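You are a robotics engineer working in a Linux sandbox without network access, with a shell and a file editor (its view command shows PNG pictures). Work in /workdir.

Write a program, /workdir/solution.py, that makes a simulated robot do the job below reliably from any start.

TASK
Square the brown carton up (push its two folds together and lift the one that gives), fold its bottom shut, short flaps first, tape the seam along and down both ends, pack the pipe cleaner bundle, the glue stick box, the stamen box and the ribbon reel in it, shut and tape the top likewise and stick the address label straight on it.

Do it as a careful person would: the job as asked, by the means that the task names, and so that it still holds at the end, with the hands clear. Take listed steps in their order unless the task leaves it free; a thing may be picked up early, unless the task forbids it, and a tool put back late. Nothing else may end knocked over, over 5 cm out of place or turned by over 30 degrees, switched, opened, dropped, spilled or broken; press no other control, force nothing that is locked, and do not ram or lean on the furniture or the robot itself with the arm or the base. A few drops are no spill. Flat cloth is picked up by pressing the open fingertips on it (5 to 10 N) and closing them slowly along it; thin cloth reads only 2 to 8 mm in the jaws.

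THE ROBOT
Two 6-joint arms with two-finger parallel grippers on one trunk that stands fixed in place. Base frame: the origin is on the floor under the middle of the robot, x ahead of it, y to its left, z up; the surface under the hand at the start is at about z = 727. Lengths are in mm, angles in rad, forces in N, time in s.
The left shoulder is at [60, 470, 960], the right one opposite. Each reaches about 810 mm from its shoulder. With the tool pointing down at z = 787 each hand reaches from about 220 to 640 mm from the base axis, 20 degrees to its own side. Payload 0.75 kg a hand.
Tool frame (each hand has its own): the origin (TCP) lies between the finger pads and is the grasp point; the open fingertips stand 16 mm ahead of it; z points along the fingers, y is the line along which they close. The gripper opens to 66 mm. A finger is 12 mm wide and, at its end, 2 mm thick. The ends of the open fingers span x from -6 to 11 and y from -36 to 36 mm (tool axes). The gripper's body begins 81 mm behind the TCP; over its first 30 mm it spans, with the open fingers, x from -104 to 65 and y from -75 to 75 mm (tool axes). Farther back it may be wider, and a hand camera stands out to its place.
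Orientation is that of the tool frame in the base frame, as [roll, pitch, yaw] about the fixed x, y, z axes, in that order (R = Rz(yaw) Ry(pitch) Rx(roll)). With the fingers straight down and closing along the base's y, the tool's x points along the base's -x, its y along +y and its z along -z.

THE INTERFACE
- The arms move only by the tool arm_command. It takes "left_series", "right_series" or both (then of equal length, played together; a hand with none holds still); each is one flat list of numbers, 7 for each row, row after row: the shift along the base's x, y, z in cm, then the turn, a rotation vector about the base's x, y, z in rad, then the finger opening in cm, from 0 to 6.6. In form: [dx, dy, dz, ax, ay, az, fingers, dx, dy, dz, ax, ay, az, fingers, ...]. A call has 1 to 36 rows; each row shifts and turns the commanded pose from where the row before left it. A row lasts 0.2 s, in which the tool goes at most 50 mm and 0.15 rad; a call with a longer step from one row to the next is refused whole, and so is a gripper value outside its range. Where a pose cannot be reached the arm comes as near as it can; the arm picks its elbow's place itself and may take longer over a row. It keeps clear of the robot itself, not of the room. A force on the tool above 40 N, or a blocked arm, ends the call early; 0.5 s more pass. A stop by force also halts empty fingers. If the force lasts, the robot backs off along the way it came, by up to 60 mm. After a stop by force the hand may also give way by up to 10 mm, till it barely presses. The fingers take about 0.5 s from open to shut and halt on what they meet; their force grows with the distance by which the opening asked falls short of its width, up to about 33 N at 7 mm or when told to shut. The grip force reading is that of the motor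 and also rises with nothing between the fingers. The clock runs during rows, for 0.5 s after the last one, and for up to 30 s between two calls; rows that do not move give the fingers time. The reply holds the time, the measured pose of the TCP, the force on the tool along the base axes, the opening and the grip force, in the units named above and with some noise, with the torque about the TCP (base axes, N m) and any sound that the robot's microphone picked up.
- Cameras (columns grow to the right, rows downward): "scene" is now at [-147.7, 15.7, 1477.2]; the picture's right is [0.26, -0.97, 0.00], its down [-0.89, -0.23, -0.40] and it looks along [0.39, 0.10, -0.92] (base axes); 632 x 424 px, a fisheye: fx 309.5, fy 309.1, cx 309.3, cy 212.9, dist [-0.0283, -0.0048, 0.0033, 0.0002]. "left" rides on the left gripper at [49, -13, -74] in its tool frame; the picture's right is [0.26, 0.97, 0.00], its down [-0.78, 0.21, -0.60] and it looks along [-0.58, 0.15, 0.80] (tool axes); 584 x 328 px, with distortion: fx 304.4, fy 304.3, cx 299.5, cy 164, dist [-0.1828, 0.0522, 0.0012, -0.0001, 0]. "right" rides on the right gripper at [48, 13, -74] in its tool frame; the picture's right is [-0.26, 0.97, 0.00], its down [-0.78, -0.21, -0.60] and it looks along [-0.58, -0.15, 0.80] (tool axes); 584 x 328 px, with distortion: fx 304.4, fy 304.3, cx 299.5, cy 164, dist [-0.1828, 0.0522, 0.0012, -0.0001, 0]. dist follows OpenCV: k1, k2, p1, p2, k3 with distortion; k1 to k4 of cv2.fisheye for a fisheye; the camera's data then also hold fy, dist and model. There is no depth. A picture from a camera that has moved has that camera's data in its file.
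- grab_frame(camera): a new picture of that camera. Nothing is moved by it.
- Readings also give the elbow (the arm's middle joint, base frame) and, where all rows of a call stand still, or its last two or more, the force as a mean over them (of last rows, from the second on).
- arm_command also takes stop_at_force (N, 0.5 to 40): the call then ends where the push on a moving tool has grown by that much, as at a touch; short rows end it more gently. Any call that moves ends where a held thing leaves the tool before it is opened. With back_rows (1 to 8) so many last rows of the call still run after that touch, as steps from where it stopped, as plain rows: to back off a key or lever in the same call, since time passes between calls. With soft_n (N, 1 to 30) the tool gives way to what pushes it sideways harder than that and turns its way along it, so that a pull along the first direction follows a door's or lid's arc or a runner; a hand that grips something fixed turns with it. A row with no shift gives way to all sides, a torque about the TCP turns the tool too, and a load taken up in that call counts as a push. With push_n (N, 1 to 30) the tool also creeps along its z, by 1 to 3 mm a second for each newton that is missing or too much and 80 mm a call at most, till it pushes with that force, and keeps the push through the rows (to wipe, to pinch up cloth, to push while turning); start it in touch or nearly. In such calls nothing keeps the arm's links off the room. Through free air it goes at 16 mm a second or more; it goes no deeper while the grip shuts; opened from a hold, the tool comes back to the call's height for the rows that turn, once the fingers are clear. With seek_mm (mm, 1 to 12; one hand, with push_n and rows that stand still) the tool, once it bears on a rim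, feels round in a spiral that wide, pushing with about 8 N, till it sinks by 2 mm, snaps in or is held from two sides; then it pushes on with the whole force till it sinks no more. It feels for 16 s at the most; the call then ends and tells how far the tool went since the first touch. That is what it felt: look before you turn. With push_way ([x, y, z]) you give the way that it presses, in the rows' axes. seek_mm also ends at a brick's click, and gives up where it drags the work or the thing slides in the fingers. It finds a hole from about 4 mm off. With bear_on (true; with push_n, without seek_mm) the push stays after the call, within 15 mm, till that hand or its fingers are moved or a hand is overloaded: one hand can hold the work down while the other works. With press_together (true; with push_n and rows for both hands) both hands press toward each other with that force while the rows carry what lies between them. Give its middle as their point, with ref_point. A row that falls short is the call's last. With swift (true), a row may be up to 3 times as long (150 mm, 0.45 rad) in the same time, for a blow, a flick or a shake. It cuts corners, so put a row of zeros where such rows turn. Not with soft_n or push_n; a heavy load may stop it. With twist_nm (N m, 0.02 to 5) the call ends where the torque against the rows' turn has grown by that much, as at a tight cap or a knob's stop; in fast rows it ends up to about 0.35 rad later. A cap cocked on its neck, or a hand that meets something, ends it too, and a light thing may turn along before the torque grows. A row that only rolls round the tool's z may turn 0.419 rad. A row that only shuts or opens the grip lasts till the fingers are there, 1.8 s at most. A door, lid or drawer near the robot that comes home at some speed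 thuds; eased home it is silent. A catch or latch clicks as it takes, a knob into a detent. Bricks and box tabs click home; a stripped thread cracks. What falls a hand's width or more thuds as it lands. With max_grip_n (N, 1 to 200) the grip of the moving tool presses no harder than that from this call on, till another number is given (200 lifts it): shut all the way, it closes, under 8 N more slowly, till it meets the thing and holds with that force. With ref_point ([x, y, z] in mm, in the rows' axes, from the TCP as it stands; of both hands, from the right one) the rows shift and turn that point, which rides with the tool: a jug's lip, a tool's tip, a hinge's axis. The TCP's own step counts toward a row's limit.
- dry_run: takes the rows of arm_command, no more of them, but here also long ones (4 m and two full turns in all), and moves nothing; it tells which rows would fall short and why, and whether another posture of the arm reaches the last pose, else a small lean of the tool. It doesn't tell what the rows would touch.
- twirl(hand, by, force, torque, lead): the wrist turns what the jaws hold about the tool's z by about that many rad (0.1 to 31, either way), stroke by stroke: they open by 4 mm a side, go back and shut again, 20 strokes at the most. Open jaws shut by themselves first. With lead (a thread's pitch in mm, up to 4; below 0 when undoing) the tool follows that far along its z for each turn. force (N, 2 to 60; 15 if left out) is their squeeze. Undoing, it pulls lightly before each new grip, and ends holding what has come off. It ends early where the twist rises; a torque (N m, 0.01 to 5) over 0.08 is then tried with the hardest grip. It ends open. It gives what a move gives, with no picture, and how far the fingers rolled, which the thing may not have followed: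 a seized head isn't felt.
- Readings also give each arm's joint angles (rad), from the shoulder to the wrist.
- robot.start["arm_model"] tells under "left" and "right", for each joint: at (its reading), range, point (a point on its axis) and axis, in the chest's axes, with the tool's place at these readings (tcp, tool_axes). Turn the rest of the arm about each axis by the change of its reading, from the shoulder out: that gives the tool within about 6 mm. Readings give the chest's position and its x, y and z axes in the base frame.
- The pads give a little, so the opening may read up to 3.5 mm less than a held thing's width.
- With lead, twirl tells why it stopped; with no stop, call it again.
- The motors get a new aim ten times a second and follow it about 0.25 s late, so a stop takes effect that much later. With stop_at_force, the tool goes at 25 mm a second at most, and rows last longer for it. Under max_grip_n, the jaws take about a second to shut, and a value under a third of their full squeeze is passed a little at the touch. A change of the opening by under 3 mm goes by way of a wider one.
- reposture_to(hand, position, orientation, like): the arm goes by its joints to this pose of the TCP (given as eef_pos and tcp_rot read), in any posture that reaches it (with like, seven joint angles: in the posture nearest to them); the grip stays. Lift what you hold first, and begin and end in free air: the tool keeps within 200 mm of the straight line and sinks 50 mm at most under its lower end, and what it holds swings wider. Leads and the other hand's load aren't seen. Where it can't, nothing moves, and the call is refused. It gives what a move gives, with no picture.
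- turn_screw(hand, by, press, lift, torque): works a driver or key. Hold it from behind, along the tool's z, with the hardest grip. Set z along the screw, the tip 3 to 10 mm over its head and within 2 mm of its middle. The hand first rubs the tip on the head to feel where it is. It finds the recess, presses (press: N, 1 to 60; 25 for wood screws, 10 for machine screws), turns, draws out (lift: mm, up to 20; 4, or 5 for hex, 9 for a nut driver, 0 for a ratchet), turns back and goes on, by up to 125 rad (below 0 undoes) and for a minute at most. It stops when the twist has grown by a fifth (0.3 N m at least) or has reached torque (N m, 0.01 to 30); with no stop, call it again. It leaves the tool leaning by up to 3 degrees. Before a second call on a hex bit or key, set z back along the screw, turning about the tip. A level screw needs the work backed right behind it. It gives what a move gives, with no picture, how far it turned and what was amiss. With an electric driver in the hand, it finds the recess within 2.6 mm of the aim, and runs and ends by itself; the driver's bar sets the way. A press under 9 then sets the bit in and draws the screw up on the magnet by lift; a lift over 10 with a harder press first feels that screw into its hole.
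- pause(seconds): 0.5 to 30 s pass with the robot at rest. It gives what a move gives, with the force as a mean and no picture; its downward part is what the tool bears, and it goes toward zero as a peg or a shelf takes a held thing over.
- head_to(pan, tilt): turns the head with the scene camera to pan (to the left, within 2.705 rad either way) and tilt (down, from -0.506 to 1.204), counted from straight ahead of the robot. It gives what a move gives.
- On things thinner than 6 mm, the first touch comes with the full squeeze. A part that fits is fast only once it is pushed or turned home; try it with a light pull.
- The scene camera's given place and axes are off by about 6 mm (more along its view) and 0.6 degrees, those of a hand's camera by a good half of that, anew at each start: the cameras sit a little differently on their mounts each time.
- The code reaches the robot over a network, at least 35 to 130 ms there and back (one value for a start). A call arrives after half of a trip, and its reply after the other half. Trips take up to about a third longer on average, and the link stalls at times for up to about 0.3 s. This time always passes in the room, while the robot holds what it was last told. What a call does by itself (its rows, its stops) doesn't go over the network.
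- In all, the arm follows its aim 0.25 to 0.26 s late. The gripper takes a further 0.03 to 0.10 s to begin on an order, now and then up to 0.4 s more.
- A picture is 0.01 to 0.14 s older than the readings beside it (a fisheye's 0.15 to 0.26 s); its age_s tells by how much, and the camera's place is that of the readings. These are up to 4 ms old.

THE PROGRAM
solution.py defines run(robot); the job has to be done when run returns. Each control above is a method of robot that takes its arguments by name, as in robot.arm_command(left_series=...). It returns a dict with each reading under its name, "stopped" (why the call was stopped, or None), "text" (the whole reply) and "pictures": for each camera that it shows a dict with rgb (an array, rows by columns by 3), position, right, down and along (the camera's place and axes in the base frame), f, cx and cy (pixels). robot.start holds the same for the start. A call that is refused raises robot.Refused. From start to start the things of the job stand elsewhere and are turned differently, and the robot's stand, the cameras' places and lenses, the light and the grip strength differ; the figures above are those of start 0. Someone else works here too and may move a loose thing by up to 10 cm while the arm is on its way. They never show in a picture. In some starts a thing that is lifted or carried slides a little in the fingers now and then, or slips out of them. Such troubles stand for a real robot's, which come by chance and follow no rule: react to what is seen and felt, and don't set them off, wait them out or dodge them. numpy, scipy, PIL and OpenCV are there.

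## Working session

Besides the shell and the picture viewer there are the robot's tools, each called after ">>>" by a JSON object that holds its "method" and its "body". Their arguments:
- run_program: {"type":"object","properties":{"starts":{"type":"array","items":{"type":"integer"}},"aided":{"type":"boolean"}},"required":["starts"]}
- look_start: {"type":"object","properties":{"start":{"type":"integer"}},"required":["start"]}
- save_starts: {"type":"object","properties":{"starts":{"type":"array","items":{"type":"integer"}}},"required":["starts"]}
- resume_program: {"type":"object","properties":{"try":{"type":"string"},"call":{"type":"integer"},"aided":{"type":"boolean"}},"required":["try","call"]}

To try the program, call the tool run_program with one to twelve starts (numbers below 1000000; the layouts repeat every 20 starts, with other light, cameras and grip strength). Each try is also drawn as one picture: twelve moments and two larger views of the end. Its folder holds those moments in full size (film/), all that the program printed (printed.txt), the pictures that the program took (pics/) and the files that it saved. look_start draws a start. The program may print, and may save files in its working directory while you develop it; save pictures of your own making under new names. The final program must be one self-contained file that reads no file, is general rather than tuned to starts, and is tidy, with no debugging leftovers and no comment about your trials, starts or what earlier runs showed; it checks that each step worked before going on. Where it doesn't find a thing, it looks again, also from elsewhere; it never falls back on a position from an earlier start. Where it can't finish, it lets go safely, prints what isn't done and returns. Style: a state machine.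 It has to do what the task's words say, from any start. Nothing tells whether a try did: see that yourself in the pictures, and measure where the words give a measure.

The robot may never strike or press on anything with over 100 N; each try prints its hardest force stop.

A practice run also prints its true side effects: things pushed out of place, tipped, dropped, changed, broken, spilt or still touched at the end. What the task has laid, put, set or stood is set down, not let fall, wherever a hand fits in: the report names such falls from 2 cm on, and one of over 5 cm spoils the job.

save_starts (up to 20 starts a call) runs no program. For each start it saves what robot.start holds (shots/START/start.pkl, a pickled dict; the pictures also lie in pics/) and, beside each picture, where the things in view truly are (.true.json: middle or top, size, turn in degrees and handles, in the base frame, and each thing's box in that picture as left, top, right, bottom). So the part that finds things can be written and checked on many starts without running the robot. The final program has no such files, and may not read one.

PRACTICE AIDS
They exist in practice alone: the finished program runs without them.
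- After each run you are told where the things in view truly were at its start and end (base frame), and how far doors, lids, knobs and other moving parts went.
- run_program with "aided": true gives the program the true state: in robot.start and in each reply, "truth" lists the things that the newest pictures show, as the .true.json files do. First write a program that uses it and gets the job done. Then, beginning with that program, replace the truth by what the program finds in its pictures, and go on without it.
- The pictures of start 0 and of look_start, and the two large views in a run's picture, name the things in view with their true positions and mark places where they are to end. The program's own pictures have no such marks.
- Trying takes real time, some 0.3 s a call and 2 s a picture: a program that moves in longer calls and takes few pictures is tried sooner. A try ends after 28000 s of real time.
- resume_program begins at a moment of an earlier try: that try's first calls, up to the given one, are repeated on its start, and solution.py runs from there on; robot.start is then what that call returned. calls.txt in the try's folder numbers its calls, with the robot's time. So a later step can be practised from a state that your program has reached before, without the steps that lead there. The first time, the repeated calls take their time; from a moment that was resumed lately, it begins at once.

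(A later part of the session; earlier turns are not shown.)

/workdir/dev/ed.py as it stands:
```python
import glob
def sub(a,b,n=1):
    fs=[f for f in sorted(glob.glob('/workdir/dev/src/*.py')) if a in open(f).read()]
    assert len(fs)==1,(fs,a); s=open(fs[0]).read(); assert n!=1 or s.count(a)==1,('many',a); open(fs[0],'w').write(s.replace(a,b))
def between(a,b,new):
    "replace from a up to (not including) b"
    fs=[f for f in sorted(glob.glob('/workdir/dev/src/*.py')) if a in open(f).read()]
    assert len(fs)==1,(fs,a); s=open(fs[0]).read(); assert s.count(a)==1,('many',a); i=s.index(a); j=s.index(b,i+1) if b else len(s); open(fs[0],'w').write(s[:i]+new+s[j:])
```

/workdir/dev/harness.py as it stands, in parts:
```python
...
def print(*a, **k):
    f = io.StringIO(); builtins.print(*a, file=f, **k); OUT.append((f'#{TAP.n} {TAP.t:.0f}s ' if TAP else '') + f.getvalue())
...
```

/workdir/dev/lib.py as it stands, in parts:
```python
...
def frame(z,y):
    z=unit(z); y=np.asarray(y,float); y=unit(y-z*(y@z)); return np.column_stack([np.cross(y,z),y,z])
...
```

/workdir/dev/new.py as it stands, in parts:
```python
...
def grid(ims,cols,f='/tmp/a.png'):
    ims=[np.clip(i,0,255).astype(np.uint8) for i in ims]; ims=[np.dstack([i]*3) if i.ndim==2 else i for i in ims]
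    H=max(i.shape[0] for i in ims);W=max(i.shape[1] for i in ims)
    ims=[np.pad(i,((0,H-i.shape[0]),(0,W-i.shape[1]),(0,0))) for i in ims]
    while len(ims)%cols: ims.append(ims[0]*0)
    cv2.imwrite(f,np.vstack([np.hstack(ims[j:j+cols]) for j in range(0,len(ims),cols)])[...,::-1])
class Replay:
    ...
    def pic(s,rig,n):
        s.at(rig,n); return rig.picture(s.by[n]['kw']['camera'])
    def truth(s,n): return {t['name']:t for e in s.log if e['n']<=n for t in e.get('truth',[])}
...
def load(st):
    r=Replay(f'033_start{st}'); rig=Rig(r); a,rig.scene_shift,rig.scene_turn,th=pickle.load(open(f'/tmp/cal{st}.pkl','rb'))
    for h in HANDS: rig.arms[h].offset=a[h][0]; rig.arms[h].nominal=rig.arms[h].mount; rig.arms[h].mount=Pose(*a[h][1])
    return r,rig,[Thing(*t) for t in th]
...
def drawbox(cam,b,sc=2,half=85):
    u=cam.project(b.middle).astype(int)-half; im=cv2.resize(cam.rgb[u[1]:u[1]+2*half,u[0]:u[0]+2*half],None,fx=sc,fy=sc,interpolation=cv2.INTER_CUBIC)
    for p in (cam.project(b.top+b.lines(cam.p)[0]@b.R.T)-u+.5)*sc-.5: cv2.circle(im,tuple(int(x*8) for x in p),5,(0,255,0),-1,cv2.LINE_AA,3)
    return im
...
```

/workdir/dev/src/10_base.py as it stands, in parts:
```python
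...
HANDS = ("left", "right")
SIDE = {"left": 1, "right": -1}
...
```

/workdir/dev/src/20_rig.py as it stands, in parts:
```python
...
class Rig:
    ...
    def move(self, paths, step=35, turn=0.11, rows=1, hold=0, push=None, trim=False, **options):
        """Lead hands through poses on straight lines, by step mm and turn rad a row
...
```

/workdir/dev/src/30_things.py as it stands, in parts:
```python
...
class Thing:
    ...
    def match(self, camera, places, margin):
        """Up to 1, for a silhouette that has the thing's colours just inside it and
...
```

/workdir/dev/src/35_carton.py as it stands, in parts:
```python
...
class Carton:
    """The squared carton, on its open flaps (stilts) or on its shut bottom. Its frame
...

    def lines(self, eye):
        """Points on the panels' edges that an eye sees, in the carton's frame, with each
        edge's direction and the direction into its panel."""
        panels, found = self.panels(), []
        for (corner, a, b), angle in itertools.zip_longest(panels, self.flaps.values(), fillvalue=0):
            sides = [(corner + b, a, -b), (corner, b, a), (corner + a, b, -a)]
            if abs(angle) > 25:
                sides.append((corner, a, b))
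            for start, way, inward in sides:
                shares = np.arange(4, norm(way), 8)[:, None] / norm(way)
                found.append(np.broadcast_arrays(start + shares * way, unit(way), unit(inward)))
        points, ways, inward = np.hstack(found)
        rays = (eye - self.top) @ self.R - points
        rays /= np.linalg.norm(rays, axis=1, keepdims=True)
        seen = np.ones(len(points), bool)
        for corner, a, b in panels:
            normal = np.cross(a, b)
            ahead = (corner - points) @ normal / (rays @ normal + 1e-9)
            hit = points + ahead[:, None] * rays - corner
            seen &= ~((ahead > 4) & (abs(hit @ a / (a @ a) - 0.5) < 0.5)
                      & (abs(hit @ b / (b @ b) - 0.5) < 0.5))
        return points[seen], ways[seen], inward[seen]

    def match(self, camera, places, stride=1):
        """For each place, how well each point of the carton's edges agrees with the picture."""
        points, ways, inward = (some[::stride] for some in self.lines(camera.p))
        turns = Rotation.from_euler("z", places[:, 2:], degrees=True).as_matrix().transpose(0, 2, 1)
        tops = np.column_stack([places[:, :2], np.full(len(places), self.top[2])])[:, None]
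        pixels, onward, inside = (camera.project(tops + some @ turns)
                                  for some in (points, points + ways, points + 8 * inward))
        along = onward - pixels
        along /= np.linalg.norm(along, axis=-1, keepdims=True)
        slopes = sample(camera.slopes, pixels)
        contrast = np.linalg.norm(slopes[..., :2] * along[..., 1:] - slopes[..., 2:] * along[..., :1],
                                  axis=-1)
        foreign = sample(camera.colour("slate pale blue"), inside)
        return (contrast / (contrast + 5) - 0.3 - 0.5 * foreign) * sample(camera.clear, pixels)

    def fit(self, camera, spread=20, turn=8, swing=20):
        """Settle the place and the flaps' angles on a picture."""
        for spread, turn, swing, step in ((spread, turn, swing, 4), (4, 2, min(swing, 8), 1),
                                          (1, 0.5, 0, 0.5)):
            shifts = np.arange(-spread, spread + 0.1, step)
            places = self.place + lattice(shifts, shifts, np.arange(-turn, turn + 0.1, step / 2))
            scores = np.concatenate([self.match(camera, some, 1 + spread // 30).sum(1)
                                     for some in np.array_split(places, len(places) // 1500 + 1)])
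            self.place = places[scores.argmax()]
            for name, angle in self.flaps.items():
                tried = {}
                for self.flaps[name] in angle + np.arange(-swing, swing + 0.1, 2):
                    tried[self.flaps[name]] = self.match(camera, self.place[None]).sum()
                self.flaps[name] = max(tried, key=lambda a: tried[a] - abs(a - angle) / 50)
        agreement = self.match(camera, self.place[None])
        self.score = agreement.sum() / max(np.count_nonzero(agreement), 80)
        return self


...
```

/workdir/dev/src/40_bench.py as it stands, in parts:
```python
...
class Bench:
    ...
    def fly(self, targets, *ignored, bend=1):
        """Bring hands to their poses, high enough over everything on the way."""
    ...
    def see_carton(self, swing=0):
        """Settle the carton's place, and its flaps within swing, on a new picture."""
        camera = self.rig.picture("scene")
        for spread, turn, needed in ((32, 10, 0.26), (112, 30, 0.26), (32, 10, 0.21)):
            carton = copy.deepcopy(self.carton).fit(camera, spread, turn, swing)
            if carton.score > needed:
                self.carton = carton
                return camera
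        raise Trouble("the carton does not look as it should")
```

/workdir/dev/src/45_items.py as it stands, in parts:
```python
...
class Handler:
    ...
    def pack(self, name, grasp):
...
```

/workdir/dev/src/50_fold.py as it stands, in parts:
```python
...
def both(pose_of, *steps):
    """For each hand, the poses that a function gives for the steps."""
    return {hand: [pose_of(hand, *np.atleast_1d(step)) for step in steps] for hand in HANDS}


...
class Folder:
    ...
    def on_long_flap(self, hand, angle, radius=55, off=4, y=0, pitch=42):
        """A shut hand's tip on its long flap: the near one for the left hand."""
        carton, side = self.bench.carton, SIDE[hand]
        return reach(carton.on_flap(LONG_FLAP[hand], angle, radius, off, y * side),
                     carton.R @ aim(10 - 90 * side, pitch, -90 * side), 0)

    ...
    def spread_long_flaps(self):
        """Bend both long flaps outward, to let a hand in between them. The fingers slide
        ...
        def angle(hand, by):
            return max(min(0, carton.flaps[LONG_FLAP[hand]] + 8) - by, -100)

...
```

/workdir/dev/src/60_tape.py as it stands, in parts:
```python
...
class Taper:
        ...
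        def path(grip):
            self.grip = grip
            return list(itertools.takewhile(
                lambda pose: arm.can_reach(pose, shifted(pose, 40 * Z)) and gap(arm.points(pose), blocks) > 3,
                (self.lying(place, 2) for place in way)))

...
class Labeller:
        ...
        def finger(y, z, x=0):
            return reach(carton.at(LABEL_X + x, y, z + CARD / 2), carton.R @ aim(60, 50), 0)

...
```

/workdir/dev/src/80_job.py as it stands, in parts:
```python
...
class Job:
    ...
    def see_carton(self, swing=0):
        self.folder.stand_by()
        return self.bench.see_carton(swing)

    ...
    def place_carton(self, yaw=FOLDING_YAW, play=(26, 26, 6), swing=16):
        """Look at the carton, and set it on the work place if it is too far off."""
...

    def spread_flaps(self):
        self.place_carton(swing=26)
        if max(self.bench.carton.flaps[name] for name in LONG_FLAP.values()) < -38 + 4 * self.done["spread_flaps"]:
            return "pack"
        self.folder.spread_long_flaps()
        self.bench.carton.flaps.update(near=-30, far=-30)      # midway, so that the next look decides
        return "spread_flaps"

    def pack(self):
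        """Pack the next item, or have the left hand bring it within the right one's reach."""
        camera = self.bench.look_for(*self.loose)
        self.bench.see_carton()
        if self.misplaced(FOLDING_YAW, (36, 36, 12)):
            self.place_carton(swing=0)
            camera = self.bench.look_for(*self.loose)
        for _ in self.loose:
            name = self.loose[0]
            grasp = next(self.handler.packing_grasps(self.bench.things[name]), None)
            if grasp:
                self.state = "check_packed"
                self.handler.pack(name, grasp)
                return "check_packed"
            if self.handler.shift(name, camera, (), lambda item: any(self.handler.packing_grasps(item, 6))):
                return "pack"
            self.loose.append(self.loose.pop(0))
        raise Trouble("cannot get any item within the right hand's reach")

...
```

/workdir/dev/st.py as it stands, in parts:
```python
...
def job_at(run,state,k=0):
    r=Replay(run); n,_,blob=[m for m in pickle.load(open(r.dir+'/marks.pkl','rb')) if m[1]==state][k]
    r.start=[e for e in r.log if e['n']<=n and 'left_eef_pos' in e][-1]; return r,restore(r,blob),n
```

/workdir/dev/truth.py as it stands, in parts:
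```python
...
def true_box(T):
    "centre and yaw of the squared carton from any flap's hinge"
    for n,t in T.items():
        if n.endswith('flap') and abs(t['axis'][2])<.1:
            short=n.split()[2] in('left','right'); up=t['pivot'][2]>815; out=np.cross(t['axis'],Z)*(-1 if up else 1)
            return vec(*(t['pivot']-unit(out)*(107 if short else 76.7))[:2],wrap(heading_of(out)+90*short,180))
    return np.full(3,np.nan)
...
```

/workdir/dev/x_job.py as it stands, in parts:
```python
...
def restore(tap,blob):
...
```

```bash
cd /workdir/dev; cat src/50_fold.py; cat st.py; grep -n "^def \|^class \|^    def " new.py
```

```text
# ---------------------------------------------------- squaring and folding

DRAG_POINT, DRAG_PIVOT = 135, 330
ASKEW = 10                       # from this yaw on, the carton cannot be rolled in the clamp


def chisel(place, hand, angle=0.0, out=0.0, up=0.0):
    """The pose that sets a shut hand's edge on its fold, raised by an angle about the crease."""
    radius = FOLD_RADIUS[hand]
    local = CREASE + (0, SIDE[hand] * (radius * cos(angle) + out), radius * sin(angle) + up)
    axes = (aim(np.clip(-80, place[2] - 100, place[2] - 75), 56 - angle / 3.8, -90) if hand == "left"
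            else aim(place[2] + 90, 64, 90))
    return reach(at_height(place, MAT + CARD) + rz(place[2]) @ local, axes, 0,
                 (0, 2 * np.sign(axes[2, 1]), 16))


def dragged(place, side, shift):
    """Where the flat carton ends when a point near one of its folds is dragged."""
    along = rz(place[2])[:, 1] * side
    point = at_height(place, 0) + along * DRAG_POINT
    for _ in range(6):
        along = unit(along * DRAG_PIVOT + shift / 6)
    return at_height(point + shift - along * DRAG_POINT, heading_of(along * side) - 90)


def squaring_room(start, end):
    """The room for dragging the flat carton, and for the left hand at its fold."""
    room = [Block(end + rz(end[2]) @ (-4, 200, 0), (20, 24), 900)]
    if norm(end - start):
        room += [Block(on_way, (126, 180), 900) for on_way in ((start + end) / 2, end)]
    return room


def both(pose_of, *steps):
    """For each hand, the poses that a function gives for the steps."""
    return {hand: [pose_of(hand, *np.atleast_1d(step)) for step in steps] for hand in HANDS}


def inward(yaw, force):
    return {hand: -SIDE[hand] * force * rz(yaw)[:, 1] for hand in HANDS}


RELAXED = inward(0, 0)


class Folder:
    """Two-handed moves on the carton."""

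    def __init__(self, bench):
        self.bench, self.rig = bench, bench.rig

    def hindrance(self, place, margin=0):
        """By how many mm in all the flat carton at a place is short of reach or room."""
        outline = at_height(place, MAT) + np.insert(FLAT_CARTON, 2, 0, axis=1) @ rz(place[2]).T
        blocks = self.bench.blocks("flat carton", *ITEMS)
        beyond = max(self.rig.arms["left"].stretch(chisel(place, "left", angle)) - most
                     for angle, most in ((0, 572), (48, 588)))
        return sum(max(0, lack) for lack in (
            margin + beyond, margin + 192 - outline[:, 0].min(),
            5 * (margin - gap(Thing("flat carton", place).footprint(count=100), blocks)),
            *(room - gap(hand_points(chisel(place, hand, 1, 12 + margin)), blocks)
              for hand, room in zip(HANDS, (12, 0)))))

    def drag_pose(self, place, side, shift):
        """The right hand's pose on the flat carton for a drag; None if there is no reach or room."""
        point = at_height(place, MAT + 3 * CARD) + rz(place[2])[:, 1] * side * DRAG_POINT
        arm, blocks = self.rig.arms["right"], self.bench.blocks("flat carton", *ITEMS)
        for heading, pitch in ((40, 85), (0, 85), (90, 85), (130, 85), (70, 68)):
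            pose = reach(point, aim(heading, pitch), 0)
            if all(arm.can_reach(end) and gap(arm.points(end), blocks) > 8
                   for end in (pose, shifted(pose, 1.1 * shift))):
                return pose
        return None

    def plan_drag(self, place):
        """The side and the shift of a short drag that helps most and meets few items."""
        items = [self.bench.things[name].footprint() for name in ITEMS]

        def cost(drag):
            end = dragged(place, *drag)
            met = sum(gap(item, squaring_room(place, end)) < 8 for item in items)
            return 20 * self.hindrance(end, 8) + norm(drag[1]) + 3 * abs(end[2] - 5) + 120 * met

        shifts = lattice(range(-140, 141, 20), range(-60, 141, 20), (0,))
        for drag in sorted(itertools.product((1, -1), shifts[np.linalg.norm(shifts, axis=1) > 15]), key=cost):
            if self.drag_pose(place, *drag):
                return drag
        return None

    def drag(self, place, side, shift):
        pose = self.drag_pose(place, side, shift)
        self.bench.fly({"right": shifted(pose, Z * 30)})
        self.rig.lower("right", pose, 9)
        self.rig.move({"right": pose}, rows=2, push={"right": 3 * unit(shift) - 9 * Z})
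        self.rig.move({"right": shifted(pose, shift * 1.1)}, step=8)
        self.rig.move({"right": shifted(pose, shift * 1.1)}, rows=2, push=RELAXED)
        self.bench.things["flat carton"].place = dragged(place, side, shift)
        self.rig.back_off("right", 50)

    def square(self, tube, nudge):
        """Push the folds together, lift the right one, and hold the creases bent well past
        square, as they spring back. nudge sets the fingers higher on the folds."""
        rig, yaw, opened = self.rig, tube.place[2], tube.angle
        ups = {"left": nudge + 0.2 + 2.8 * (opened > 12), "right": nudge + 0.6 - 5 * (opened > 12)}

        def folds(hand, left, right, up=0, out=0):
            angle = left if hand == "left" else right
            return chisel(tube.place, hand, angle, out, ups[hand] + up * (angle > 0))

        def span():
            left, right = (arm.pose() for arm in rig.arms.values())
            return norm(left.p - right.p + 16 * (left.R - right.R)[:, 2])

        def give_up(left, right, why):
            rig.move(both(folds, (left, right), (left, opened), (left, opened, 0, 15)), step=10, push=RELAXED)
            raise Trouble(why)

        self.bench.fly({hand: shifted(folds(hand, 0, opened, 0, 12 + opened / 5), 30 * Z) for hand in HANDS},
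                       "flat carton")
        wanted = {hand: folds(hand, 0, opened).p[2] for hand in HANDS}
        for _ in range(4):
            rig.move(both(folds, (0, opened, 0, 11 + opened / 8)), step=6)
            rig.move(both(folds, (0, opened, 0, 1)), step=4)
            errors = {hand: rig.arms[hand].pose().p[2] - wanted[hand] for hand in HANDS}
            if max(map(abs, errors.values())) < 1.2 + opened / 30:
                break
            for hand in HANDS:
                ups[hand] -= 0.8 * errors[hand]
        if opened < 24:
            rig.move(both(folds, (0, opened)), rows=5, push=inward(yaw, 9))
            flat = span()
            if flat < 340:
                give_up(3, opened, "a finger slipped past its fold")
            rig.move(both(folds, (0, opened + 6)), step=2)
            rig.move(both(folds, (0, 30, 4)), step=6, push=inward(yaw, 7))
            if norm(rig.miss("left")) > 30:
                give_up(3, 15, "a finger slipped past its fold")
            if span() > flat - 3:
                give_up(0, 15, "the carton stayed flat")
        if opened < 50:
            rig.move(both(folds, (0, 45, 6), (0, 58, 8)), step=8, push=inward(yaw, 3))
        rig.move(both(folds, (0, max(opened + 3, 70), 6)), rows=3, step=8, push=inward(yaw, 2.5))
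        rig.move(both(folds, (15, 73, 4), (30, 79, 4), (40, 85, 3), (48, 90, 2)), step=10, hold=34)
        rig.move(both(folds, (44, 87, -6), (33, 80, -8), (20, 78, -8)), step=8, push=inward(yaw, 0.5))
        rig.move(both(folds, (11, 82, -8), (2.5, 88, -5)), step=8, push=RELAXED)
        rig.move({"left": [folds("left", 1, 0, 0, 20), folds("left", 12, 0, 0, 45)],
                  "right": folds("right", 0, 88, -5, 50)}, step=10)

    def stand_by(self):
        """Both hands high beside the carton, where they don't hide it."""
        middle = self.bench.carton.middle
        self.bench.fly({hand: Pose(vec(350, middle[1] + 250 * SIDE[hand], 1000),
                                   aim(-80 * SIDE[hand], 45), OPEN) for hand in HANDS})

    def carry(self, goal, lift, rolls=(0, 0), force=8, rolling_force=8, offset=0):
        """Clamp the carton by its end walls, offset from their middles. The right hand's two
        fingertips keep it square and turn it, on the left hand's shut tip as a pivot.
        Lift it, take it to the goal, roll it and set it down."""
        rig, carton = self.rig, self.bench.carton
        first, last = carton.place[2], goal.place[2]
        high = max(carton.middle[2], goal.middle[2]) + lift

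        def clamp(hand, share, roll, z, out=-1):
            yaw = first + share * (last - first)
            frame = rz(yaw) @ ry(roll)
            point = (at_height(carton.middle + share * (goal.middle - carton.middle), z)
                     + frame @ (-offset, SIDE[hand] * (HALF_LENGTH + 2 + out), 0))
            if hand == "left":
                spin = 110 * (np.mean(rolls) - roll) / max(1, np.ptp(rolls)) - np.ptp(rolls) / 7
                axes = aim(max(yaw, 0) - 93, 38 if max(first, last) < ASKEW else 66, spin)
                return reach(point, axes, 0, (-5, 0, 16))
            pitch = np.interp(roll, (0, 90, 180), (38, 0, -18))
            return reach(point, frame @ aim(90, pitch), OPEN - offset / 3, (1 - 6 * cos(roll), 0, 16))

        start, end = (0, rolls[0], carton.middle[2]), (1, rolls[1], goal.middle[2] - 1)
        self.bench.fly({hand: shifted(clamp(hand, *start, 35), 10 * Z) for hand in HANDS})
        rig.move(both(clamp, (*start, 15), start), step=8)
        rig.move(both(clamp, start), rows=5, push=inward(first, force))
        rig.move(both(clamp, (0, rolls[0], high)), step=12)
        rig.move(both(clamp, *((share, rolls[0], high) for share in np.linspace(0, 1, 9)[1:])), step=15,
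                 push=inward(last, force))
        if np.ptp(rolls):
            rig.move(both(clamp, (1, rolls[0], high)), rows=2, push=inward(last, rolling_force))
            rig.move(both(clamp, *((1, roll, high) for roll in np.linspace(*rolls, 13)[1:])), step=15)
        rig.move(both(clamp, (1, rolls[1], min(high, end[2] + 12))), step=15)
        rig.move(both(clamp, end), step=3)
        self.bench.carton = goal
        rig.move(both(clamp, end), rows=5, push=RELAXED)
        rig.move(both(clamp, (*end, 12), (1, rolls[1], end[2] + 15, 45)), step=12)

    def fold_short_flaps(self):
        """Bend both short flaps well into the carton, as they spring back."""
        carton = self.bench.carton

        def finger(hand, angle, radius=50, off=3):
            pitch = np.interp(angle, (0, 90, 135), (15, 50, 64))
            return reach(carton.on_flap(hand, angle, radius, off),
                         carton.R @ aim(-90 * SIDE[hand], pitch, -90 * SIDE[hand]), 0)

        self.bench.fly({hand: finger(hand, 0, 50, 35) for hand in HANDS})
        for angles in ((0, 20, 40), (60, 75, 90, 105, 120, 135, 142)):
            push = {hand: force - 2 * Z * sin(angles[-1])
                    for hand, force in inward(carton.place[2], 2 * cos(angles[-1])).items()}
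            self.rig.move(both(finger, *angles), step=8, hold=angles[-1] // 100 * 10, push=push)
        self.rig.move(both(finger, *range(120, 0, -20), (0, 80, 30)), step=15, push=RELAXED)
        carton.flaps.update(left=70, right=70)

    def on_long_flap(self, hand, angle, radius=55, off=4, y=0, pitch=42):
        """A shut hand's tip on its long flap: the near one for the left hand."""
        carton, side = self.bench.carton, SIDE[hand]
        return reach(carton.on_flap(LONG_FLAP[hand], angle, radius, off, y * side),
                     carton.R @ aim(10 - 90 * side, pitch, -90 * side), 0)

    def fold_long_flaps(self):
        """Hold the short flaps down and roll each long flap over them by its end."""
        rig, carton = self.rig, self.bench.carton
        first = {hand: np.clip(carton.flaps[LONG_FLAP[hand]], -38, 0) for hand in HANDS}

        def jaws(hand, angle, grip, y=70):
            side = SIDE[hand]
            yaw = carton.place[2] if hand == "right" else min(carton.place[2], 3)   # to keep the wrist bent
            return reach(carton.on_flap(LONG_FLAP[hand], angle, 60, 0, y * side),
                         rz(yaw) @ ry(side * max(angle, -27)) @ aim(-90 * side, 12, 180), grip)

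        def span(y, z):
            axes = carton.R @ aim(90, 67, -76)
            return reach(carton.at(13, y, z), axes, OPEN, (0, 35 * np.sign(axes[2, 1]), 16))

        def roll(hand, *angles, **options):
            rig.move({hand: [jaws(hand, angle, 0) for angle in angles]}, step=9, **options)

        def take(hand):
            rig.move({hand: jaws(hand, first[hand], OPEN)}, step=20)
            rig.move({hand: jaws(hand, first[hand], 0)}, hold=4, max_grip_n=200)
            if not 1 < rig.width(hand) < 9:
                raise Trouble(f"the {LONG_FLAP[hand]} flap is not between the fingers")

        self.bench.fly({"left": jaws("left", first["left"], OPEN, 140), "right": span(0, 135)})
        take("left")
        rig.move({"right": span(50, 115)}, trim=True)
        rig.move({"right": [span(50, 32), span(44, -6)]}, step=12, push={"right": -2 * Z})
        roll("left", first["left"] / 2, 0, 20, 40, push={"left": -Z})
        rig.move({"right": [span(44, 45), span(30, 100), span(-60, 140)]}, step=25, push=RELAXED)
        roll("left", 60, 78)
        roll("left", 60, 38, push=RELAXED)
        self.bench.fly({"right": jaws("right", first["right"], OPEN, 145)})
        take("right")
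        roll("right", first["right"] / 2, 0, 20, 40, 60, 78, push={"right": -Z})
        roll("right", 60, 38, push=RELAXED)
        rig.move(both(jaws, (38, 20)), hold=2)
        rig.move(both(jaws, (38, 20, 140)))
        carton.flaps.update(near=38, far=38, left=85, right=85)

    def crease_long_flaps(self):
        """Press both long flaps flat."""
        self.bench.fly({hand: self.on_long_flap(hand, 10, 95, y=40) for hand in HANDS})
        self.rig.move(both(self.on_long_flap, (15, 60)), step=20)
        self.rig.move(both(self.on_long_flap, 30, 45, 60, 75, 90), step=8, hold=12,
                      push=dict.fromkeys(HANDS, -5 * Z))
        self.rig.move(both(self.on_long_flap, 75, 60, 45, 30, (15, 95)), step=12, push=RELAXED)
        self.bench.carton.flaps.update(near=44, far=44)

    def spread_long_flaps(self):
        """Bend both long flaps outward, to let a hand in between them. The fingers slide
        toward the hinges on the way, which keeps the carton down on the mat."""
        rig, carton = self.rig, self.bench.carton

        def angle(hand, by):
            return max(min(0, carton.flaps[LONG_FLAP[hand]] + 8) - by, -100)

        def inside(hand, by, radius):
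            return self.on_long_flap(hand, angle(hand, by), radius, -4, 45 * SIDE[hand], 60)

        def bend(force, *steps):
            last = {hand: angle(hand, steps[-1][0]) for hand in HANDS}
            rig.move(both(inside, *steps), step=8, push={
                hand: force * carton.R @ (-SIDE[hand] * cos(last[hand]), 0, sin(last[hand])) for hand in HANDS})

        self.bench.fly({hand: inside(hand, -12, 105) for hand in HANDS})
        rig.move(both(inside, (-15, 62)), step=15)
        bend(4.3, (0, 59), (17, 57), (35, 53))
        bend(5.6, (58, 47))
        bend(4, (80, 46), (100, 47))
        carton.flaps.update(near=-48, far=-48)
        rig.move(both(inside, (40, 48), (20, 52), (0, 55), (-25, 105)), step=12, push=RELAXED)
exec(open('/workdir/dev/tr.py').read().split('if __name__')[0])
exec(open('/workdir/dev/x_job.py').read().split('F0=[0]')[0])
def job_at(run,state,k=0):
    r=Replay(run); n,_,blob=[m for m in pickle.load(open(r.dir+'/marks.pkl','rb')) if m[1]==state][k]
    r.start=[e for e in r.log if e['n']<=n and 'left_eef_pos' in e][-1]; return r,restore(r,blob),n
4:def shot(i):
9:class Still:
10:    def __init__(s,i): s.start=shot(i)[0]
11:    def grab_frame(s,camera): return s.start
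12:def grid(ims,cols,f='/tmp/a.png'):
18:class Replay:
20:    def __init__(s,run):
26:    def full(s,e): return dict(e,pictures={c:dict(P,rgb=cv2.imread(s.file[e['n'],c])[...,::-1]) for c,P in e['pics'].items()})
27:    def grab_frame(s,camera): return s.full(s.by[s.n])
28:    def at(s,rig,n):
30:    def pic(s,rig,n):
32:    def truth(s,n): return {t['name']:t for e in s.log if e['n']<=n for t in e.get('truth',[])}
34:def classes(cam): return np.array([COL[e[0]] for e in PALETTE])[cam.classes]*(.5+.5*cam.clear[...,None])
35:def draw(cam,things,w=3,sc=1):
37:    def dots(U,col):
44:def load(st):
49:def topview(cam,th,x0,x1,y0,y1,z,res,gridmm=0):
54:def drawbox(cam,b,sc=2,half=85):
```

```bash
cd /workdir/dev; cat > /tmp/q.py <<'E'
exec(open('/workdir/dev/st.py').read())
r,job,n=job_at('066_start50','spread_flaps',0); rig=job.rig
ims=[]
cam=r.pic(rig,218); c=copy.deepcopy(job.bench.carton).fit(cam,32,10,26); print(c.place,c.flaps,c.score); ims.append(drawbox(cam,c,3))
for a in range(-40,13,4):
    c.flaps['far']=a; print(a,round(c.match(cam,c.place[None]).sum(),1),end='; ')
cam=r.pic(rig,226); c=Carton(true_box(r.truth(226)),False,dict(far=-14)).fit(cam,8,4,8); print(c.place,c.flaps,c.score); ims.append(drawbox(cam,c,3))
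grid(ims,2)
E
python3 /tmp/q.py
```

```text
[ 355.5 -201.5    4.5] {'near': np.float64(0.0), 'far': np.float64(-34.0), 'left': np.float64(0.0), 'right': np.float64(0.0)} 0.3527066609394072
-40 122.4; -36 122.1; -32 120.8; -28 119.1; -24 110.6; -20 105.6; -16 103.9; -12 103.7; -8 103.4; -4 105.5; 0 107.1; 4 109.7; 8 104.8; 12 104.6; [ 278.9 -193.4   13.7] {'near': np.float64(0.0), 'far': np.float64(-14.0), 'left': np.float64(2.0), 'right': np.float64(-2.0)} 0.39432052035290793
```

View /tmp/a.png

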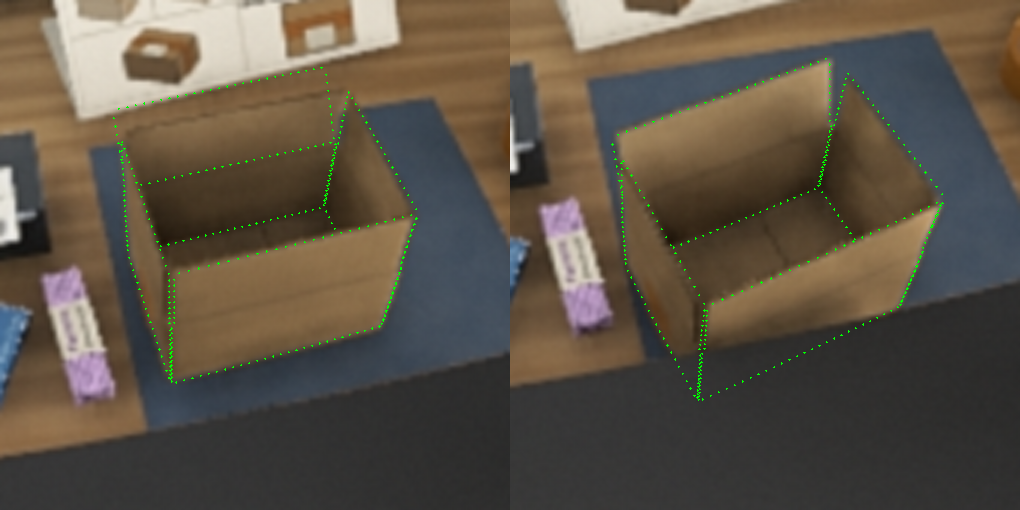

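```bash
cd /workdir/dev; python3 - <<'E'
exec(open('ed.py').read())
sub('''    def lines(self, eye):
        """Points on the panels' edges that an eye sees, in the carton's frame, with each
        edge's direction and the direction into its panel."""''','''    def lines(self, eye, hinges):
        """Points on the panels' edges that an eye sees, with the bent flaps' hinges or without, in
        the carton's frame. With them each edge's direction and the direction into its panel."""''')
sub('if abs(angle) > 25:','if hinges and abs(angle) > 25:')
sub('def match(self, camera, places, stride=1):','def match(self, camera, places, stride=1, hinges=True):')
sub('self.lines(camera.p))','self.lines(camera.p, hinges))')
sub('tried[self.flaps[name]] = self.match(camera, self.place[None]).sum()','tried[self.flaps[name]] = self.match(camera, self.place[None], hinges=False).sum()')
E
sed -i 's/\.lines(cam\.p)/.lines(cam.p,True)/' new.py; grep -n "lines(" *.py | grep -v splitlines
cat > fa.py <<'E'
# fa.py GLOB: flap angle errors of see_carton, without/with hinges
exec(open('/workdir/dev/st.py').read())
import os,collections
SW=dict(spread_flaps=26,fold_short_flaps=16,fold_long_flaps=16,crease_long_flaps=16,turn_for_taping=16)
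E=collections.defaultdict(list); m0=Carton.match
for d in sorted(sum((glob.glob('/workdir/runs/'+g) for g in sys.argv[1:]),[])):
    b=os.path.basename(d); r=Replay(b); cnt=Counter()
    for n,state,blob in pickle.load(open(d+'/marks.pkl','rb')):
        if state not in SW: continue
        r.start=[e for e in r.log if e['n']<=n and 'left_eef_pos' in e][-1]; job=restore(r,blob)
        k=min(e['n'] for e in r.log if e['n']>n and 'scene' in e['pics'] and e['call']=='grab_frame'); cam=r.pic(job.rig,k); T=r.truth(k)
        c=job.bench.carton; part='bottom' if c.stilts else 'top'
        names=('front','back') if c.stilts else ('back','front')
        true=[T.get(f'brown carton {w} {part} flap',{}).get('now',0) for w in names]; row=[]
        for h in (0,1):
            Carton.match=(lambda s,c,p,stride=1,hinges=True:m0(s,c,p,stride)) if h else m0
            f=copy.deepcopy(c); f.place=true_box(T); f.fit(cam,8,4,SW[state]); row+=[f.flaps['near']-true[0],f.flaps['far']-true[1]]
        E[state,part,min(1,cnt[state,part])].append(row); cnt[state,part]+=1
for k,v in E.items():
    v=np.array(v); print(k,len(v),'rms',np.sqrt((v**2).mean(0)).round(),'>10:',(abs(v)>10).sum(0),'max',abs(v).max(0).round())
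E
export OMP_NUM_THREADS=1; (python3 fa.py '066_*' '060_*' > /tmp/o1 2>&1 & python3 fa.py '062_*' '061_*' > /tmp/o2 2>&1; wait); tail -12 /tmp/o1 /tmp/o2 2>/dev/null || (cat /tmp/o1 /tmp/o2)
```

```text
new.py:56:    for p in (cam.project(b.top+b.lines(cam.p,True)[0]@b.R.T)-u+.5)*sc-.5: cv2.circle(im,tuple(int(x*8) for x in p),5,(0,255,0),-1,cv2.LINE_AA,3)
t4.py:5:        cv2.polylines(im,[U(at_height(bl.place,0)+np.insert(oblong(*np.multiply(bl.half,2)),2,0,1)@rz(bl.place[2]).T)],True,col)
vis.py:30:        u=np.clip((c.proj(W)+.5)*sc-.5,-9000,9000); cv2.polylines(im,[(u*8).astype(np.int32)],False,col,1,cv2.LINE_AA,3)
('fold_short_flaps', 'bottom', 0) 24 rms [1. 5. 1. 5.] >10: [0 2 0 2] max [ 4. 16.  4. 16.]
('fold_long_flaps', 'bottom', 0) 24 rms [2. 3. 2. 3.] >10: [0 1 0 1] max [ 6. 11.  6. 11.]
('crease_long_flaps', 'bottom', 0) 24 rms [10.  3. 10.  3.] >10: [6 2 6 1] max [24. 10. 24. 10.]
('turn_for_taping', 'bottom', 0) 24 rms [8. 6. 9. 6.] >10: [6 2 5 2] max [13. 15. 17. 15.]
('spread_flaps', 'top', 0) 23 rms [5. 9. 5. 9.] >10: [1 3 1 3] max [22. 34. 22. 34.]
('spread_flaps', 'top', 1) 33 rms [2. 8. 2. 8.] >10: [0 4 0 4] max [ 4. 22.  4. 20.]
('fold_short_flaps', 'top', 0) 20 rms [2. 7. 2. 7.] >10: [0 3 0 3] max [ 3. 15.  3. 15.]
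('fold_long_flaps', 'top', 0) 20 rms [2. 8. 1. 7.] >10: [0 3 0 3] max [ 3. 16.  3. 14.]
('crease_long_flaps', 'top', 0) 20 rms [5. 4. 5. 4.] >10: [0 1 0 1] max [10. 15. 10. 15.]
('turn_for_taping', 'top', 0) 20 rms [7. 5. 8. 5.] >10: [3 1 4 1] max [14. 11. 15. 11.]
('turn_for_taping', 'top', 1) 1 rms [ 0. 10.  0. 10.] >10: [0 0 0 0] max [ 0. 10.  0. 10.]
('turn_for_taping', 'bottom', 1) 1 rms [36. 30. 36. 28.] >10: [1 1 1 1] max [36. 30. 36. 28.]
('fold_short_flaps', 'bottom', 0) 22 rms [4. 2. 4. 2.] >10: [1 0 1 0] max [18.  6. 18.  6.]
('fold_long_flaps', 'bottom', 0) 22 rms [3. 4. 3. 4.] >10: [1 1 1 1] max [15. 14. 15. 14.]
('crease_long_flaps', 'bottom', 0) 22 rms [11.  2. 12.  2.] >10: [5 0 8 0] max [26.  6. 26.  6.]
('turn_for_taping', 'bottom', 0) 22 rms [9. 6. 9. 7.] >10: [7 1 9 2] max [13. 11. 13. 17.]
('spread_flaps', 'top', 0) 21 rms [ 1.  6.  1. 10.] >10: [0 4 0 5] max [ 2. 12.  2. 34.]
('spread_flaps', 'top', 1) 21 rms [2. 7. 2. 7.] >10: [0 4 0 4] max [ 3. 12.  3. 12.]
('fold_short_flaps', 'top', 0) 20 rms [2. 8. 2. 8.] >10: [0 4 0 4] max [ 3. 14.  3. 14.]
('fold_long_flaps', 'top', 0) 20 rms [2. 6. 2. 6.] >10: [0 3 0 3] max [ 3. 12.  3. 12.]
('crease_long_flaps', 'top', 0) 20 rms [7. 2. 7. 2.] >10: [3 0 2 0] max [12.  6. 10.  6.]
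('turn_for_taping', 'top', 0) 20 rms [7. 5. 8. 5.] >10: [3 1 3 1] max [16. 11. 12. 11.]
('turn_for_taping', 'bottom', 1) 2 rms [26. 45. 26. 45.] >10: [1 1 1 1] max [36. 64. 36. 64.]
```

```bash
cd /workdir/dev; python3 - <<'E'
exec(open('ed.py').read())
sub('''    def lines(self, eye, hinges):
        """Points on the panels' edges that an eye sees, with the bent flaps' hinges or without, in
        the carton's frame. With them each edge's direction and the direction into its panel."""''','''    def lines(self, eye):
        """Points on the panels' edges that an eye sees, in the carton's frame, with each
        edge's direction and the direction into its panel."""''')
sub('if hinges and abs(angle) > 25:','if abs(angle) > 25:')
sub('def match(self, camera, places, stride=1, hinges=True):','def match(self, camera, places, stride=1):')
sub('self.lines(camera.p, hinges))','self.lines(camera.p))')
sub('self.place[None], hinges=False).sum()','self.place[None]).sum()')
sub('''        for spread, turn, needed in ((32, 10, 0.26), (112, 30, 0.26), (32, 10, 0.21)):
            carton = copy.deepcopy(self.carton).fit(camera, spread, turn, swing)
            if carton.score''','''
        def bent(by):
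            flaps = {name: angle + by * (name not in HANDS) for name, angle in self.carton.flaps.items()}
            return Carton(self.carton.place, self.carton.stilts, flaps)

        for spread, turn, bend, needed in ((32, 10, 0, 0.26), (112, 30, swing, 0.26), (32, 10, 0, 0.21)):
            carton = max((bent(by).fit(camera, spread, turn, swing) for by in {-bend, 0, bend}),
                         key=lambda carton: carton.score)
            if carton.score''')
sub('''        def inside(hand, by, radius):
            return self.on_long_flap(hand, angle(hand, by), radius, -4, 45 * SIDE[hand], 60)
''','''        def finger(hand, angle, radius):
            return self.on_long_flap(hand, angle, radius, -4, 45 * SIDE[hand], 60)

        def inside(hand, by, radius):
            return finger(hand, angle(hand, by), radius)
''')
sub('''        self.bench.fly({hand: inside(hand, -12, 105) for hand in HANDS})
        rig.move(both(inside, (-15, 62)), step=15)
''','''        self.bench.fly({hand: finger(hand, 12, 105) for hand in HANDS})
        rig.move({hand: [finger(hand, 15, 62), inside(hand, -15, 62)] for hand in HANDS}, step=15)
''')
between('    def spread_flaps(self):','    def pack(self):\n        """Pack the next','''    def spread_flaps(self):
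        self.state = "check_spread"
        self.place_carton(swing=6)
        self.folder.spread_long_flaps()
        return "check_spread"

    def check_spread(self):
        self.bench.carton.flaps.update(near=-28, far=-28)      # midway, so that the picture decides
        self.place_carton(swing=24)
        wide_enough = -38 + 5 * self.done["check_spread"]
        flaps = self.bench.carton.flaps
        return "pack" if max(flaps["near"], flaps["far"]) < wide_enough else "spread_flaps"

''')
E
sed -i 's/\.lines(cam\.p,True)/.lines(cam.p)/' new.py; sed -i 's/wide_enough = -38 + 5/wide_enough = -34 + 5/' src/80_job.py; grep -n -A16 'def spread_flaps' src/80_job.py
cat > /tmp/q.py <<'E'
exec(open('/workdir/dev/st.py').read())
import time
r,job,n=job_at('066_start50','spread_flaps',1); rig=job.rig
cam=r.pic(rig,226); rig.picture=lambda n:cam; t=time.time(); job.bench.carton.flaps.update(near=-28,far=-28); job.bench.see_carton(24); c=job.bench.carton; print(c.place,c.flaps,c.score,time.time()-t)
E
python3 /tmp/q.py; grep -E "square|tube" ../runs/066_start57/out.txt | cut -c1-120; python3 sq.py '066_*'; cat src/45_items.py
```

```text
243:    def spread_flaps(self):
244-        self.state = "check_spread"
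245-        self.place_carton(swing=6)
246-        self.folder.spread_long_flaps()
247-        return "check_spread"
248-
249-    def check_spread(self):
250-        self.bench.carton.flaps.update(near=-28, far=-28)      # midway, so that the picture decides
251-        self.place_carton(swing=24)
252-        wide_enough = -34 + 5 * self.done["check_spread"]
253-        flaps = self.bench.carton.flaps
254-        return "pack" if max(flaps["near"], flaps["far"]) < wide_enough else "spread_flaps"
255-
256-    def pack(self):
257-        """Pack the next item, or have the left hand bring it within the right one's reach."""
258-        camera = self.bench.look_for(*self.loose)
259-        self.bench.see_carton()
[ 282.  -193.5   12.8] {'near': np.float64(-4.0), 'far': np.float64(-12.0), 'left': np.float64(-4.0), 'right': np.float64(0.0)} 0.3797590755456374 9.069007396697998
#68 147s == make_room -> square 
#76 167s == square -> None lw=2
#76 167s square: the carton stayed flat
#83 180s == make_room -> square 
#93 202s == square -> None lw=2
#93 202s square: the carton stayed flat
#100 214s == make_room -> square 
#118 261s == square -> check_square lw=80
#121 266s   tube [ 402.8 -276.7    0.7] 80 0.38
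#121 266s == check_square -> stand_up lw=80
#125 280s   tube [ 403.3 -276.7    0.7] 80 0.38
727.5 727.4 736.5 flat 066/57 6 | 728.3 727.3 734.4 flat 066/57 4 | 728.5 729.1 735.4 ok 066/41 6 | 728.6 727.6 737.7 ok 066/21 6 | 728.6 729.0 734.7 ok 066/51 4 | 729.0 729.5 738.4 ok 066/58 6 | 729.1 729.8 735.5 ok 066/56 4 | 729.2 729.0 735.6 ok 066/59 4 | 729.4 730.8 735.5 ok 066/46 6 | 729.5 731.0 736.2 ok 066/45 6 | 729.6 729.2 736.0 ok 066/52 4 | 729.8 730.9 737.1 ok 066/50 6 | 730.1 729.6 738.0 ok 066/47 6 | 730.6 732.2 736.2 ok 066/57 8 | 

# ------------------------------------------------------------ loose things

GRIP_DEPTH = 13
# Sideways leans, the jaws' play and the share off the middle, from the plain grip to the cramped one.
GRIP_STYLES = (((0,), 24, 0), ((0,), 12, 0), ((-13, 13), 24, 0), ((-13, 13), 12, 0), ((0, -13, 13), 12, 0.4))
Grasp = namedtuple("Grasp", "hand pose")
# Each item's place in the carton, and how the hand stands there to fit between the flaps.
Slot = namedtuple("Slot", "x y headings pitch lean")
SLOTS = dict(zip(ITEMS, (Slot(0, -56, (0, 180), 86, -18), Slot(0, 55, (0, 180), 86, 18),
                         Slot(-33, 0, (180,), 78, 0), Slot(33, 0, (0,), 78, 0))))


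def grip_pose(item, turn, pitch, lean, play, back):
    """Open jaws across the top of an item, back of its middle by a share of its overlength."""
    length, width, height = item.size
    frame = rz(item.yaw + turn)
    tip = vec(back * (width - length), 0, max(height - GRIP_DEPTH + 6 * cos(pitch), 5 + abs(lean) / 3))
    return reach(item.p + frame @ tip, frame @ rx(lean) @ aim(0, pitch), min(OPEN, width + play))


def hover(pose):
    return shifted(pose, pose.R @ (20, 0, -75))


class Handler:
    """Picks items up and sets them down."""

    def __init__(self, bench):
        self.bench, self.rig = bench, bench.rig
        self.taken_at, self.doubted = None, ZERO

    def room(self, hand, pose, blocks, stretch=LONGEST):
        """The room round a hand on its way in to a pose; none if that is out of reach."""
        arm = self.rig.arms[hand]
        if not arm.can_reach(pose, hover(pose), stretch=stretch):
            return -math.inf
        return gap(np.vstack([arm.points(pose), hand_points(hover(pose))]), blocks)

    def grasps(self, item, extra=(), hands=HANDS, pitches=(90, 70, 52, 39, 33), margin=0):
        """The ways to grip an item that leave room round the hand, the best first."""
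        blocks = self.bench.blocks(item.name, *["carton"] * bool(extra)) + list(extra)
        for leans, play, back in GRIP_STYLES:
            found = []
            for pitch, hand, lean, turn in itertools.product(pitches, hands, leans,
                                                             range(0, 360, item.shape.period or 15)):
                pose = grip_pose(item, turn, pitch, lean, play, back)
                room = self.room(hand, pose, blocks, LONGEST - 2 * margin)
                if room > 3 + margin:
                    merit = min(room, 12) + pitch / 10 - abs(self.rig.arms[hand].inverse(pose)[5])
                    found.append((merit, Grasp(hand, pose)))
            yield from (grasp for _, grasp in sorted(found, key=lambda entry: -entry[0]))

    def pick(self, name, grasp):
        """Look at an item from close by and grip it. Gives the item and the hand's pose."""
        hand, planned = grasp.hand, self.bench.things[name]
        self.bench.park(*(other for other in HANDS if other != hand))
        self.bench.fly({hand: hover(grasp.pose)})
        close_by = Search(planned.p[:2], 21, (planned.yaw - 12, planned.yaw + 12), 0.4)
        if not self.bench.spot(name, [self.rig.picture(hand)], close_by) and norm(planned.p - self.doubted) > 10:
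            self.doubted = planned.p               # if a new look finds it here again, that is trusted
            raise Trouble(f"the {name} is no longer where it was")
        item = self.bench.things[name]
        if item.tipped != planned.tipped:
            raise Trouble(f"the {name} has tipped over")
        if not item.shape.period:
            item.place[2] = planned.yaw
        pose = carried(grasp.pose, planned, item)
        self.rig.move({hand: shifted(pose, -30 * pose.R[:, 2])}, trim=True)
        self.rig.move({hand: pose}, step=10)
        self.rig.move({hand: pose._replace(grip=0)}, hold=6, max_grip_n=18)
        if self.rig.width(hand) < 12:
            raise Trouble(f"the fingers missed the {name}")
        del self.bench.things[name]
        self.rig.arms[hand].carry((item.footprint() - pose.p) @ pose.R, 0.5)
        self.taken_at = pose._replace(grip=0)
        covered = PLATFORM[-1, 0] + 16 - item.footprint()[:, 0].min()
        if covered > 0:                            # draw it out from under the platform
            self.rig.move({hand: [shifted(pose, (x, 0, 14), 0) for x in (0, covered)]}, step=8)
        return item, self.taken_at

    def put(self, hand, pose):
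        """Lower what a hand holds till it is borne, and let go of it."""
        self.rig.lower(hand, shifted(pose, -1.5 * Z))
        self.rig.release(hand, 9)

    def put_back(self, hand):
        self.bench.fly({hand: shifted(self.taken_at, Z * 35)})
        self.put(hand, self.taken_at)

    def free_places(self, item, camera, zones):
        """Places for an item on bare table or mat and outside the zones, the nearest first."""
        blocks = [block._replace(bottom=0) for block in (*self.bench.blocks(item.name), *zones)]
        bare = camera.colour("brown orange slate")
        mat = self.bench.things["mat"].blocks()
        places = lattice(range(250, 580, 15), range(-560, 330, 15), (0, 90, 45, -45))
        for place in sorted(places, key=lambda place: norm(place[:2] - item.p[:2]) + abs(place[2]) / 3):
            there = Thing(item.name, place, self.bench.floor_at(place), item.tipped)
            if gap(there.footprint(), blocks) > 22:
                around = np.vstack([there.footprint(margin) for margin in (-10, 10, 28)])
                unknown = around[gaps(around, blocks + item.blocks() + mat) > 28]
                if not len(unknown) or sample(bare, camera.project(unknown)).mean() > 0.97:
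                    yield there

    def shift(self, name, camera, zones, suits):
        """Move an item to the nearest free place that suits. False if there is no way to."""
        item = self.bench.things[name]
        grasps = list(self.grasps(item)) or list(self.grasps(item, margin=-4))
        for there in filter(suits, self.free_places(item, camera, zones) if grasps else ()):
            for grasp, turn in itertools.product(grasps, range(0, 360, item.shape.period or 45)):
                goal = Thing(name, there.place + Z * turn, there.floor, item.tipped)
                if (abs(wrap(goal.yaw - item.yaw)) <= 90
                        and self.room(grasp.hand, carried(grasp.pose, item, goal), self.bench.blocks(name)) > 8):
                    item, pose = self.pick(name, grasp)
                    end = carried(pose, item, goal)
                    self.bench.fly({grasp.hand: shifted(end, Z * 35)})
                    self.put(grasp.hand, end)
                    self.bench.things[name] = goal
                    self.rig.back_off(grasp.hand, 50)
                    return True
        return False

    def packing_grasps(self, item, margin=0):
        return self.grasps(item, (), ("right",), (SLOTS[item.name].pitch,), margin)

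    def stowed(self, item, pose):
        """The pose in which a hand that grips an item like this sets it down in its slot."""
        slot, carton = SLOTS[item.name], self.bench.carton
        turn, lean = heading_of(pose.R[:, 1]) - 90 - item.yaw, math.degrees(math.asin(pose.R[2, 1]))
        tilt, heading = min(((slot.lean - lean * cos(heading), heading) for heading in slot.headings),
                            key=lambda way: round(abs(way[0])))
        floor = MAT + CARD * (2 if slot.y else 1) + item.size[1] / 2 * abs(sin(tilt))
        return carried(pose, item, Pose(at_height(carton.at(slot.x, slot.y, 0), floor),
                                        carton.R @ rx(tilt) @ rz(heading - turn)))

    def pack(self, name, grasp):
        end = self.stowed(*self.pick(name, grasp))
        inset = shifted(end, -13 * np.sign(SLOTS[name].y) * self.bench.carton.R[:, 1])
        self.bench.fly({"right": shifted(inset, Z * 190)})
        self.rig.move({"right": shifted(inset, Z * 125)}, step=20, trim=True)
        self.rig.move({"right": shifted(inset, Z * 30)}, step=14)
        self.put("right", end)
        self.rig.move({"right": shifted(self.rig.arms["right"].goal, Z * 190)}, step=22)

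    def see_packed(self, names):
        """Those of the items that show in their slots."""
        carton = self.bench.carton
        self.bench.fly({"right": self.bench.view_from("right", at_height(carton.top, MAT), 330)})
        camera, seen = self.rig.picture("right"), []
        for name in names:
            slot, part = SLOTS[name], SHAPES[name].parts[0]
            around = lattice(range(-24, 25, 4), range(-24, 25, 4), (part.high - 98,)) + (slot.x, slot.y, 0)
            if sample(camera.colour(part.colours), camera.project(carton.top + around @ carton.R.T)).mean() > 0.15:
                seen.append(name)
        return seen
```

```bash
cd /workdir/dev; grep -E "pack|pick|spot" ../runs/066_start52/out.txt | cut -c1-220 | sed -n '3,40p'; cat fl
```

```text
#38 85s   pick ribbon reel right [577.6  29.9 752.7] 48.5
#46 100s   spot pipe cleaner bundle True 1 [7.9 0.5 0.9] 0.95
#46 100s   spot ribbon reel True 1 [ 7.7 -2.1  0. ] 1.0
#65 154s   spot pipe cleaner bundle True 1 [8.4 2.4 3.1] 0.99
#65 154s   spot glue stick box True 1 [11.5  1.7  1.9] 0.84
#65 154s   spot ribbon reel True 1 [ 8.  -1.3  0. ] 1.0
#127 308s   spot tape gun True 1 [7.2 4.5 0.3] 0.92
#186 432s   spot tape gun True 1 [8.3 5.7 0.6] 0.94
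#226 519s == spread_flaps -> pack btf=-47 ftf=-47 lbf=90 lw=90 rbf=90 rw=90
#228 525s   spot pipe cleaner bundle True 1 [8.3 2.9 3.8] 0.96
#228 525s   spot ribbon reel True 1 [ 7.9 -1.3  0. ] 1.0
#232 534s   spot pipe cleaner bundle True 1 [8.1 1.5 0. ] 0.89
#235 539s   pick pipe cleaner bundle right [366.1  17.1 753.4] 36.3
#244 554s == pack -> check_packed bbf=90 btf=-49 fbf=90 ftf=-47 lbf=90 lw=90 rbf=90 rw=90
#246 558s   packed ['pipe cleaner bundle'] ('pipe', array([-11.7, -44.5,  20. ]), 5, 0)
#246 558s == check_packed -> pack btf=-49 fbf=90 ftf=-47 lbf=90 lw=90 rw=90
#248 564s   spot ribbon reel True 1 [ 7.4 -0.7  0. ] 1.0
#251 568s   spot glue stick box True 1 [ 7.3  0.6 -0. ] 0.84
#254 574s   pick glue stick box left [327.2 140.9 746. ] 0.0
#254 574s == pack -> None bbf=90 fbf=90 lbf=90 lw=90
#254 574s pack: the fingers missed the glue stick box
#261 584s   spot ribbon reel True 1 [ 7.6 -0.9  0. ] 1.0
#265 592s   spot glue stick box True 1 [6.3 0.7 0.1] 0.83
#268 597s   pick glue stick box right [314.4  40.9 746.4] 33.0
#277 612s == pack -> check_packed bbf=90 btf=-49 fbf=90 ftf=-47 lbf=90 lw=90 rbf=90 rw=90
#279 616s   packed ['glue stick box'] ('pipe', array([ -5.8, -50.1,  20. ]), 0, 0) ('glue', array([-8.2, 56.9, 16. ]), 0, 0)
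#279 616s == check_packed -> pack bbf=90 btf=-49 ftf=-47 lbf=90 lw=90 rw=90
#281 621s   spot ribbon reel True 1 [ 7.4 -0.6  0. ] 1.0
#284 626s   spot stamen box True 1 [7.6 0.7 0.2] 1.0
#287 632s   pick stamen box left [433.4 112.4 756. ] 46.5
#293 638s == pack -> pack bbf=90 btf=-49 fbf=90 ftf=-47 lbf=90 lw=90
#295 643s   spot ribbon reel True 1 [ 7.9 -1.2  0. ] 1.0
#299 651s   spot stamen box True 1 [7.3 2.4 0.4] 1.0
#302 656s   pick stamen box right [393.6  66.7 756.5] 49.2
#311 673s == pack -> check_packed bbf=90 btf=-49 fbf=90 ftf=-47 lbf=90 lw=90 rbf=90 rw=90
#314 683s   packed ['stamen box'] ('pipe', array([ -5.6, -54.7,  20. ]), 1, 0) ('glue', array([-8.7, 54.5, 16. ]), 0, 0) ('stam', array([-39. ,  -2.1,  17. ]), -89, 0)
#314 683s == check_packed -> pack bbf=90 btf=-49 ftf=-47 lbf=90 lw=90 rw=90
#316 688s   spot ribbon reel True 1 [ 7.4 -0.8  0. ] 1.0
#!/bin/bash
# failures only
for d in /workdir/runs/$1*; do echo "-- $(basename $d)"; grep -E '^#[0-9]+ [0-9]+s [a-zA-Z]|Traceback|Error|left the tool' -h $d/out.txt $d/printed.txt | grep -v '^#[0-9]* [0-9]*s heard' | cut -c1-${2:-150} | head -${3:-12}; done
```

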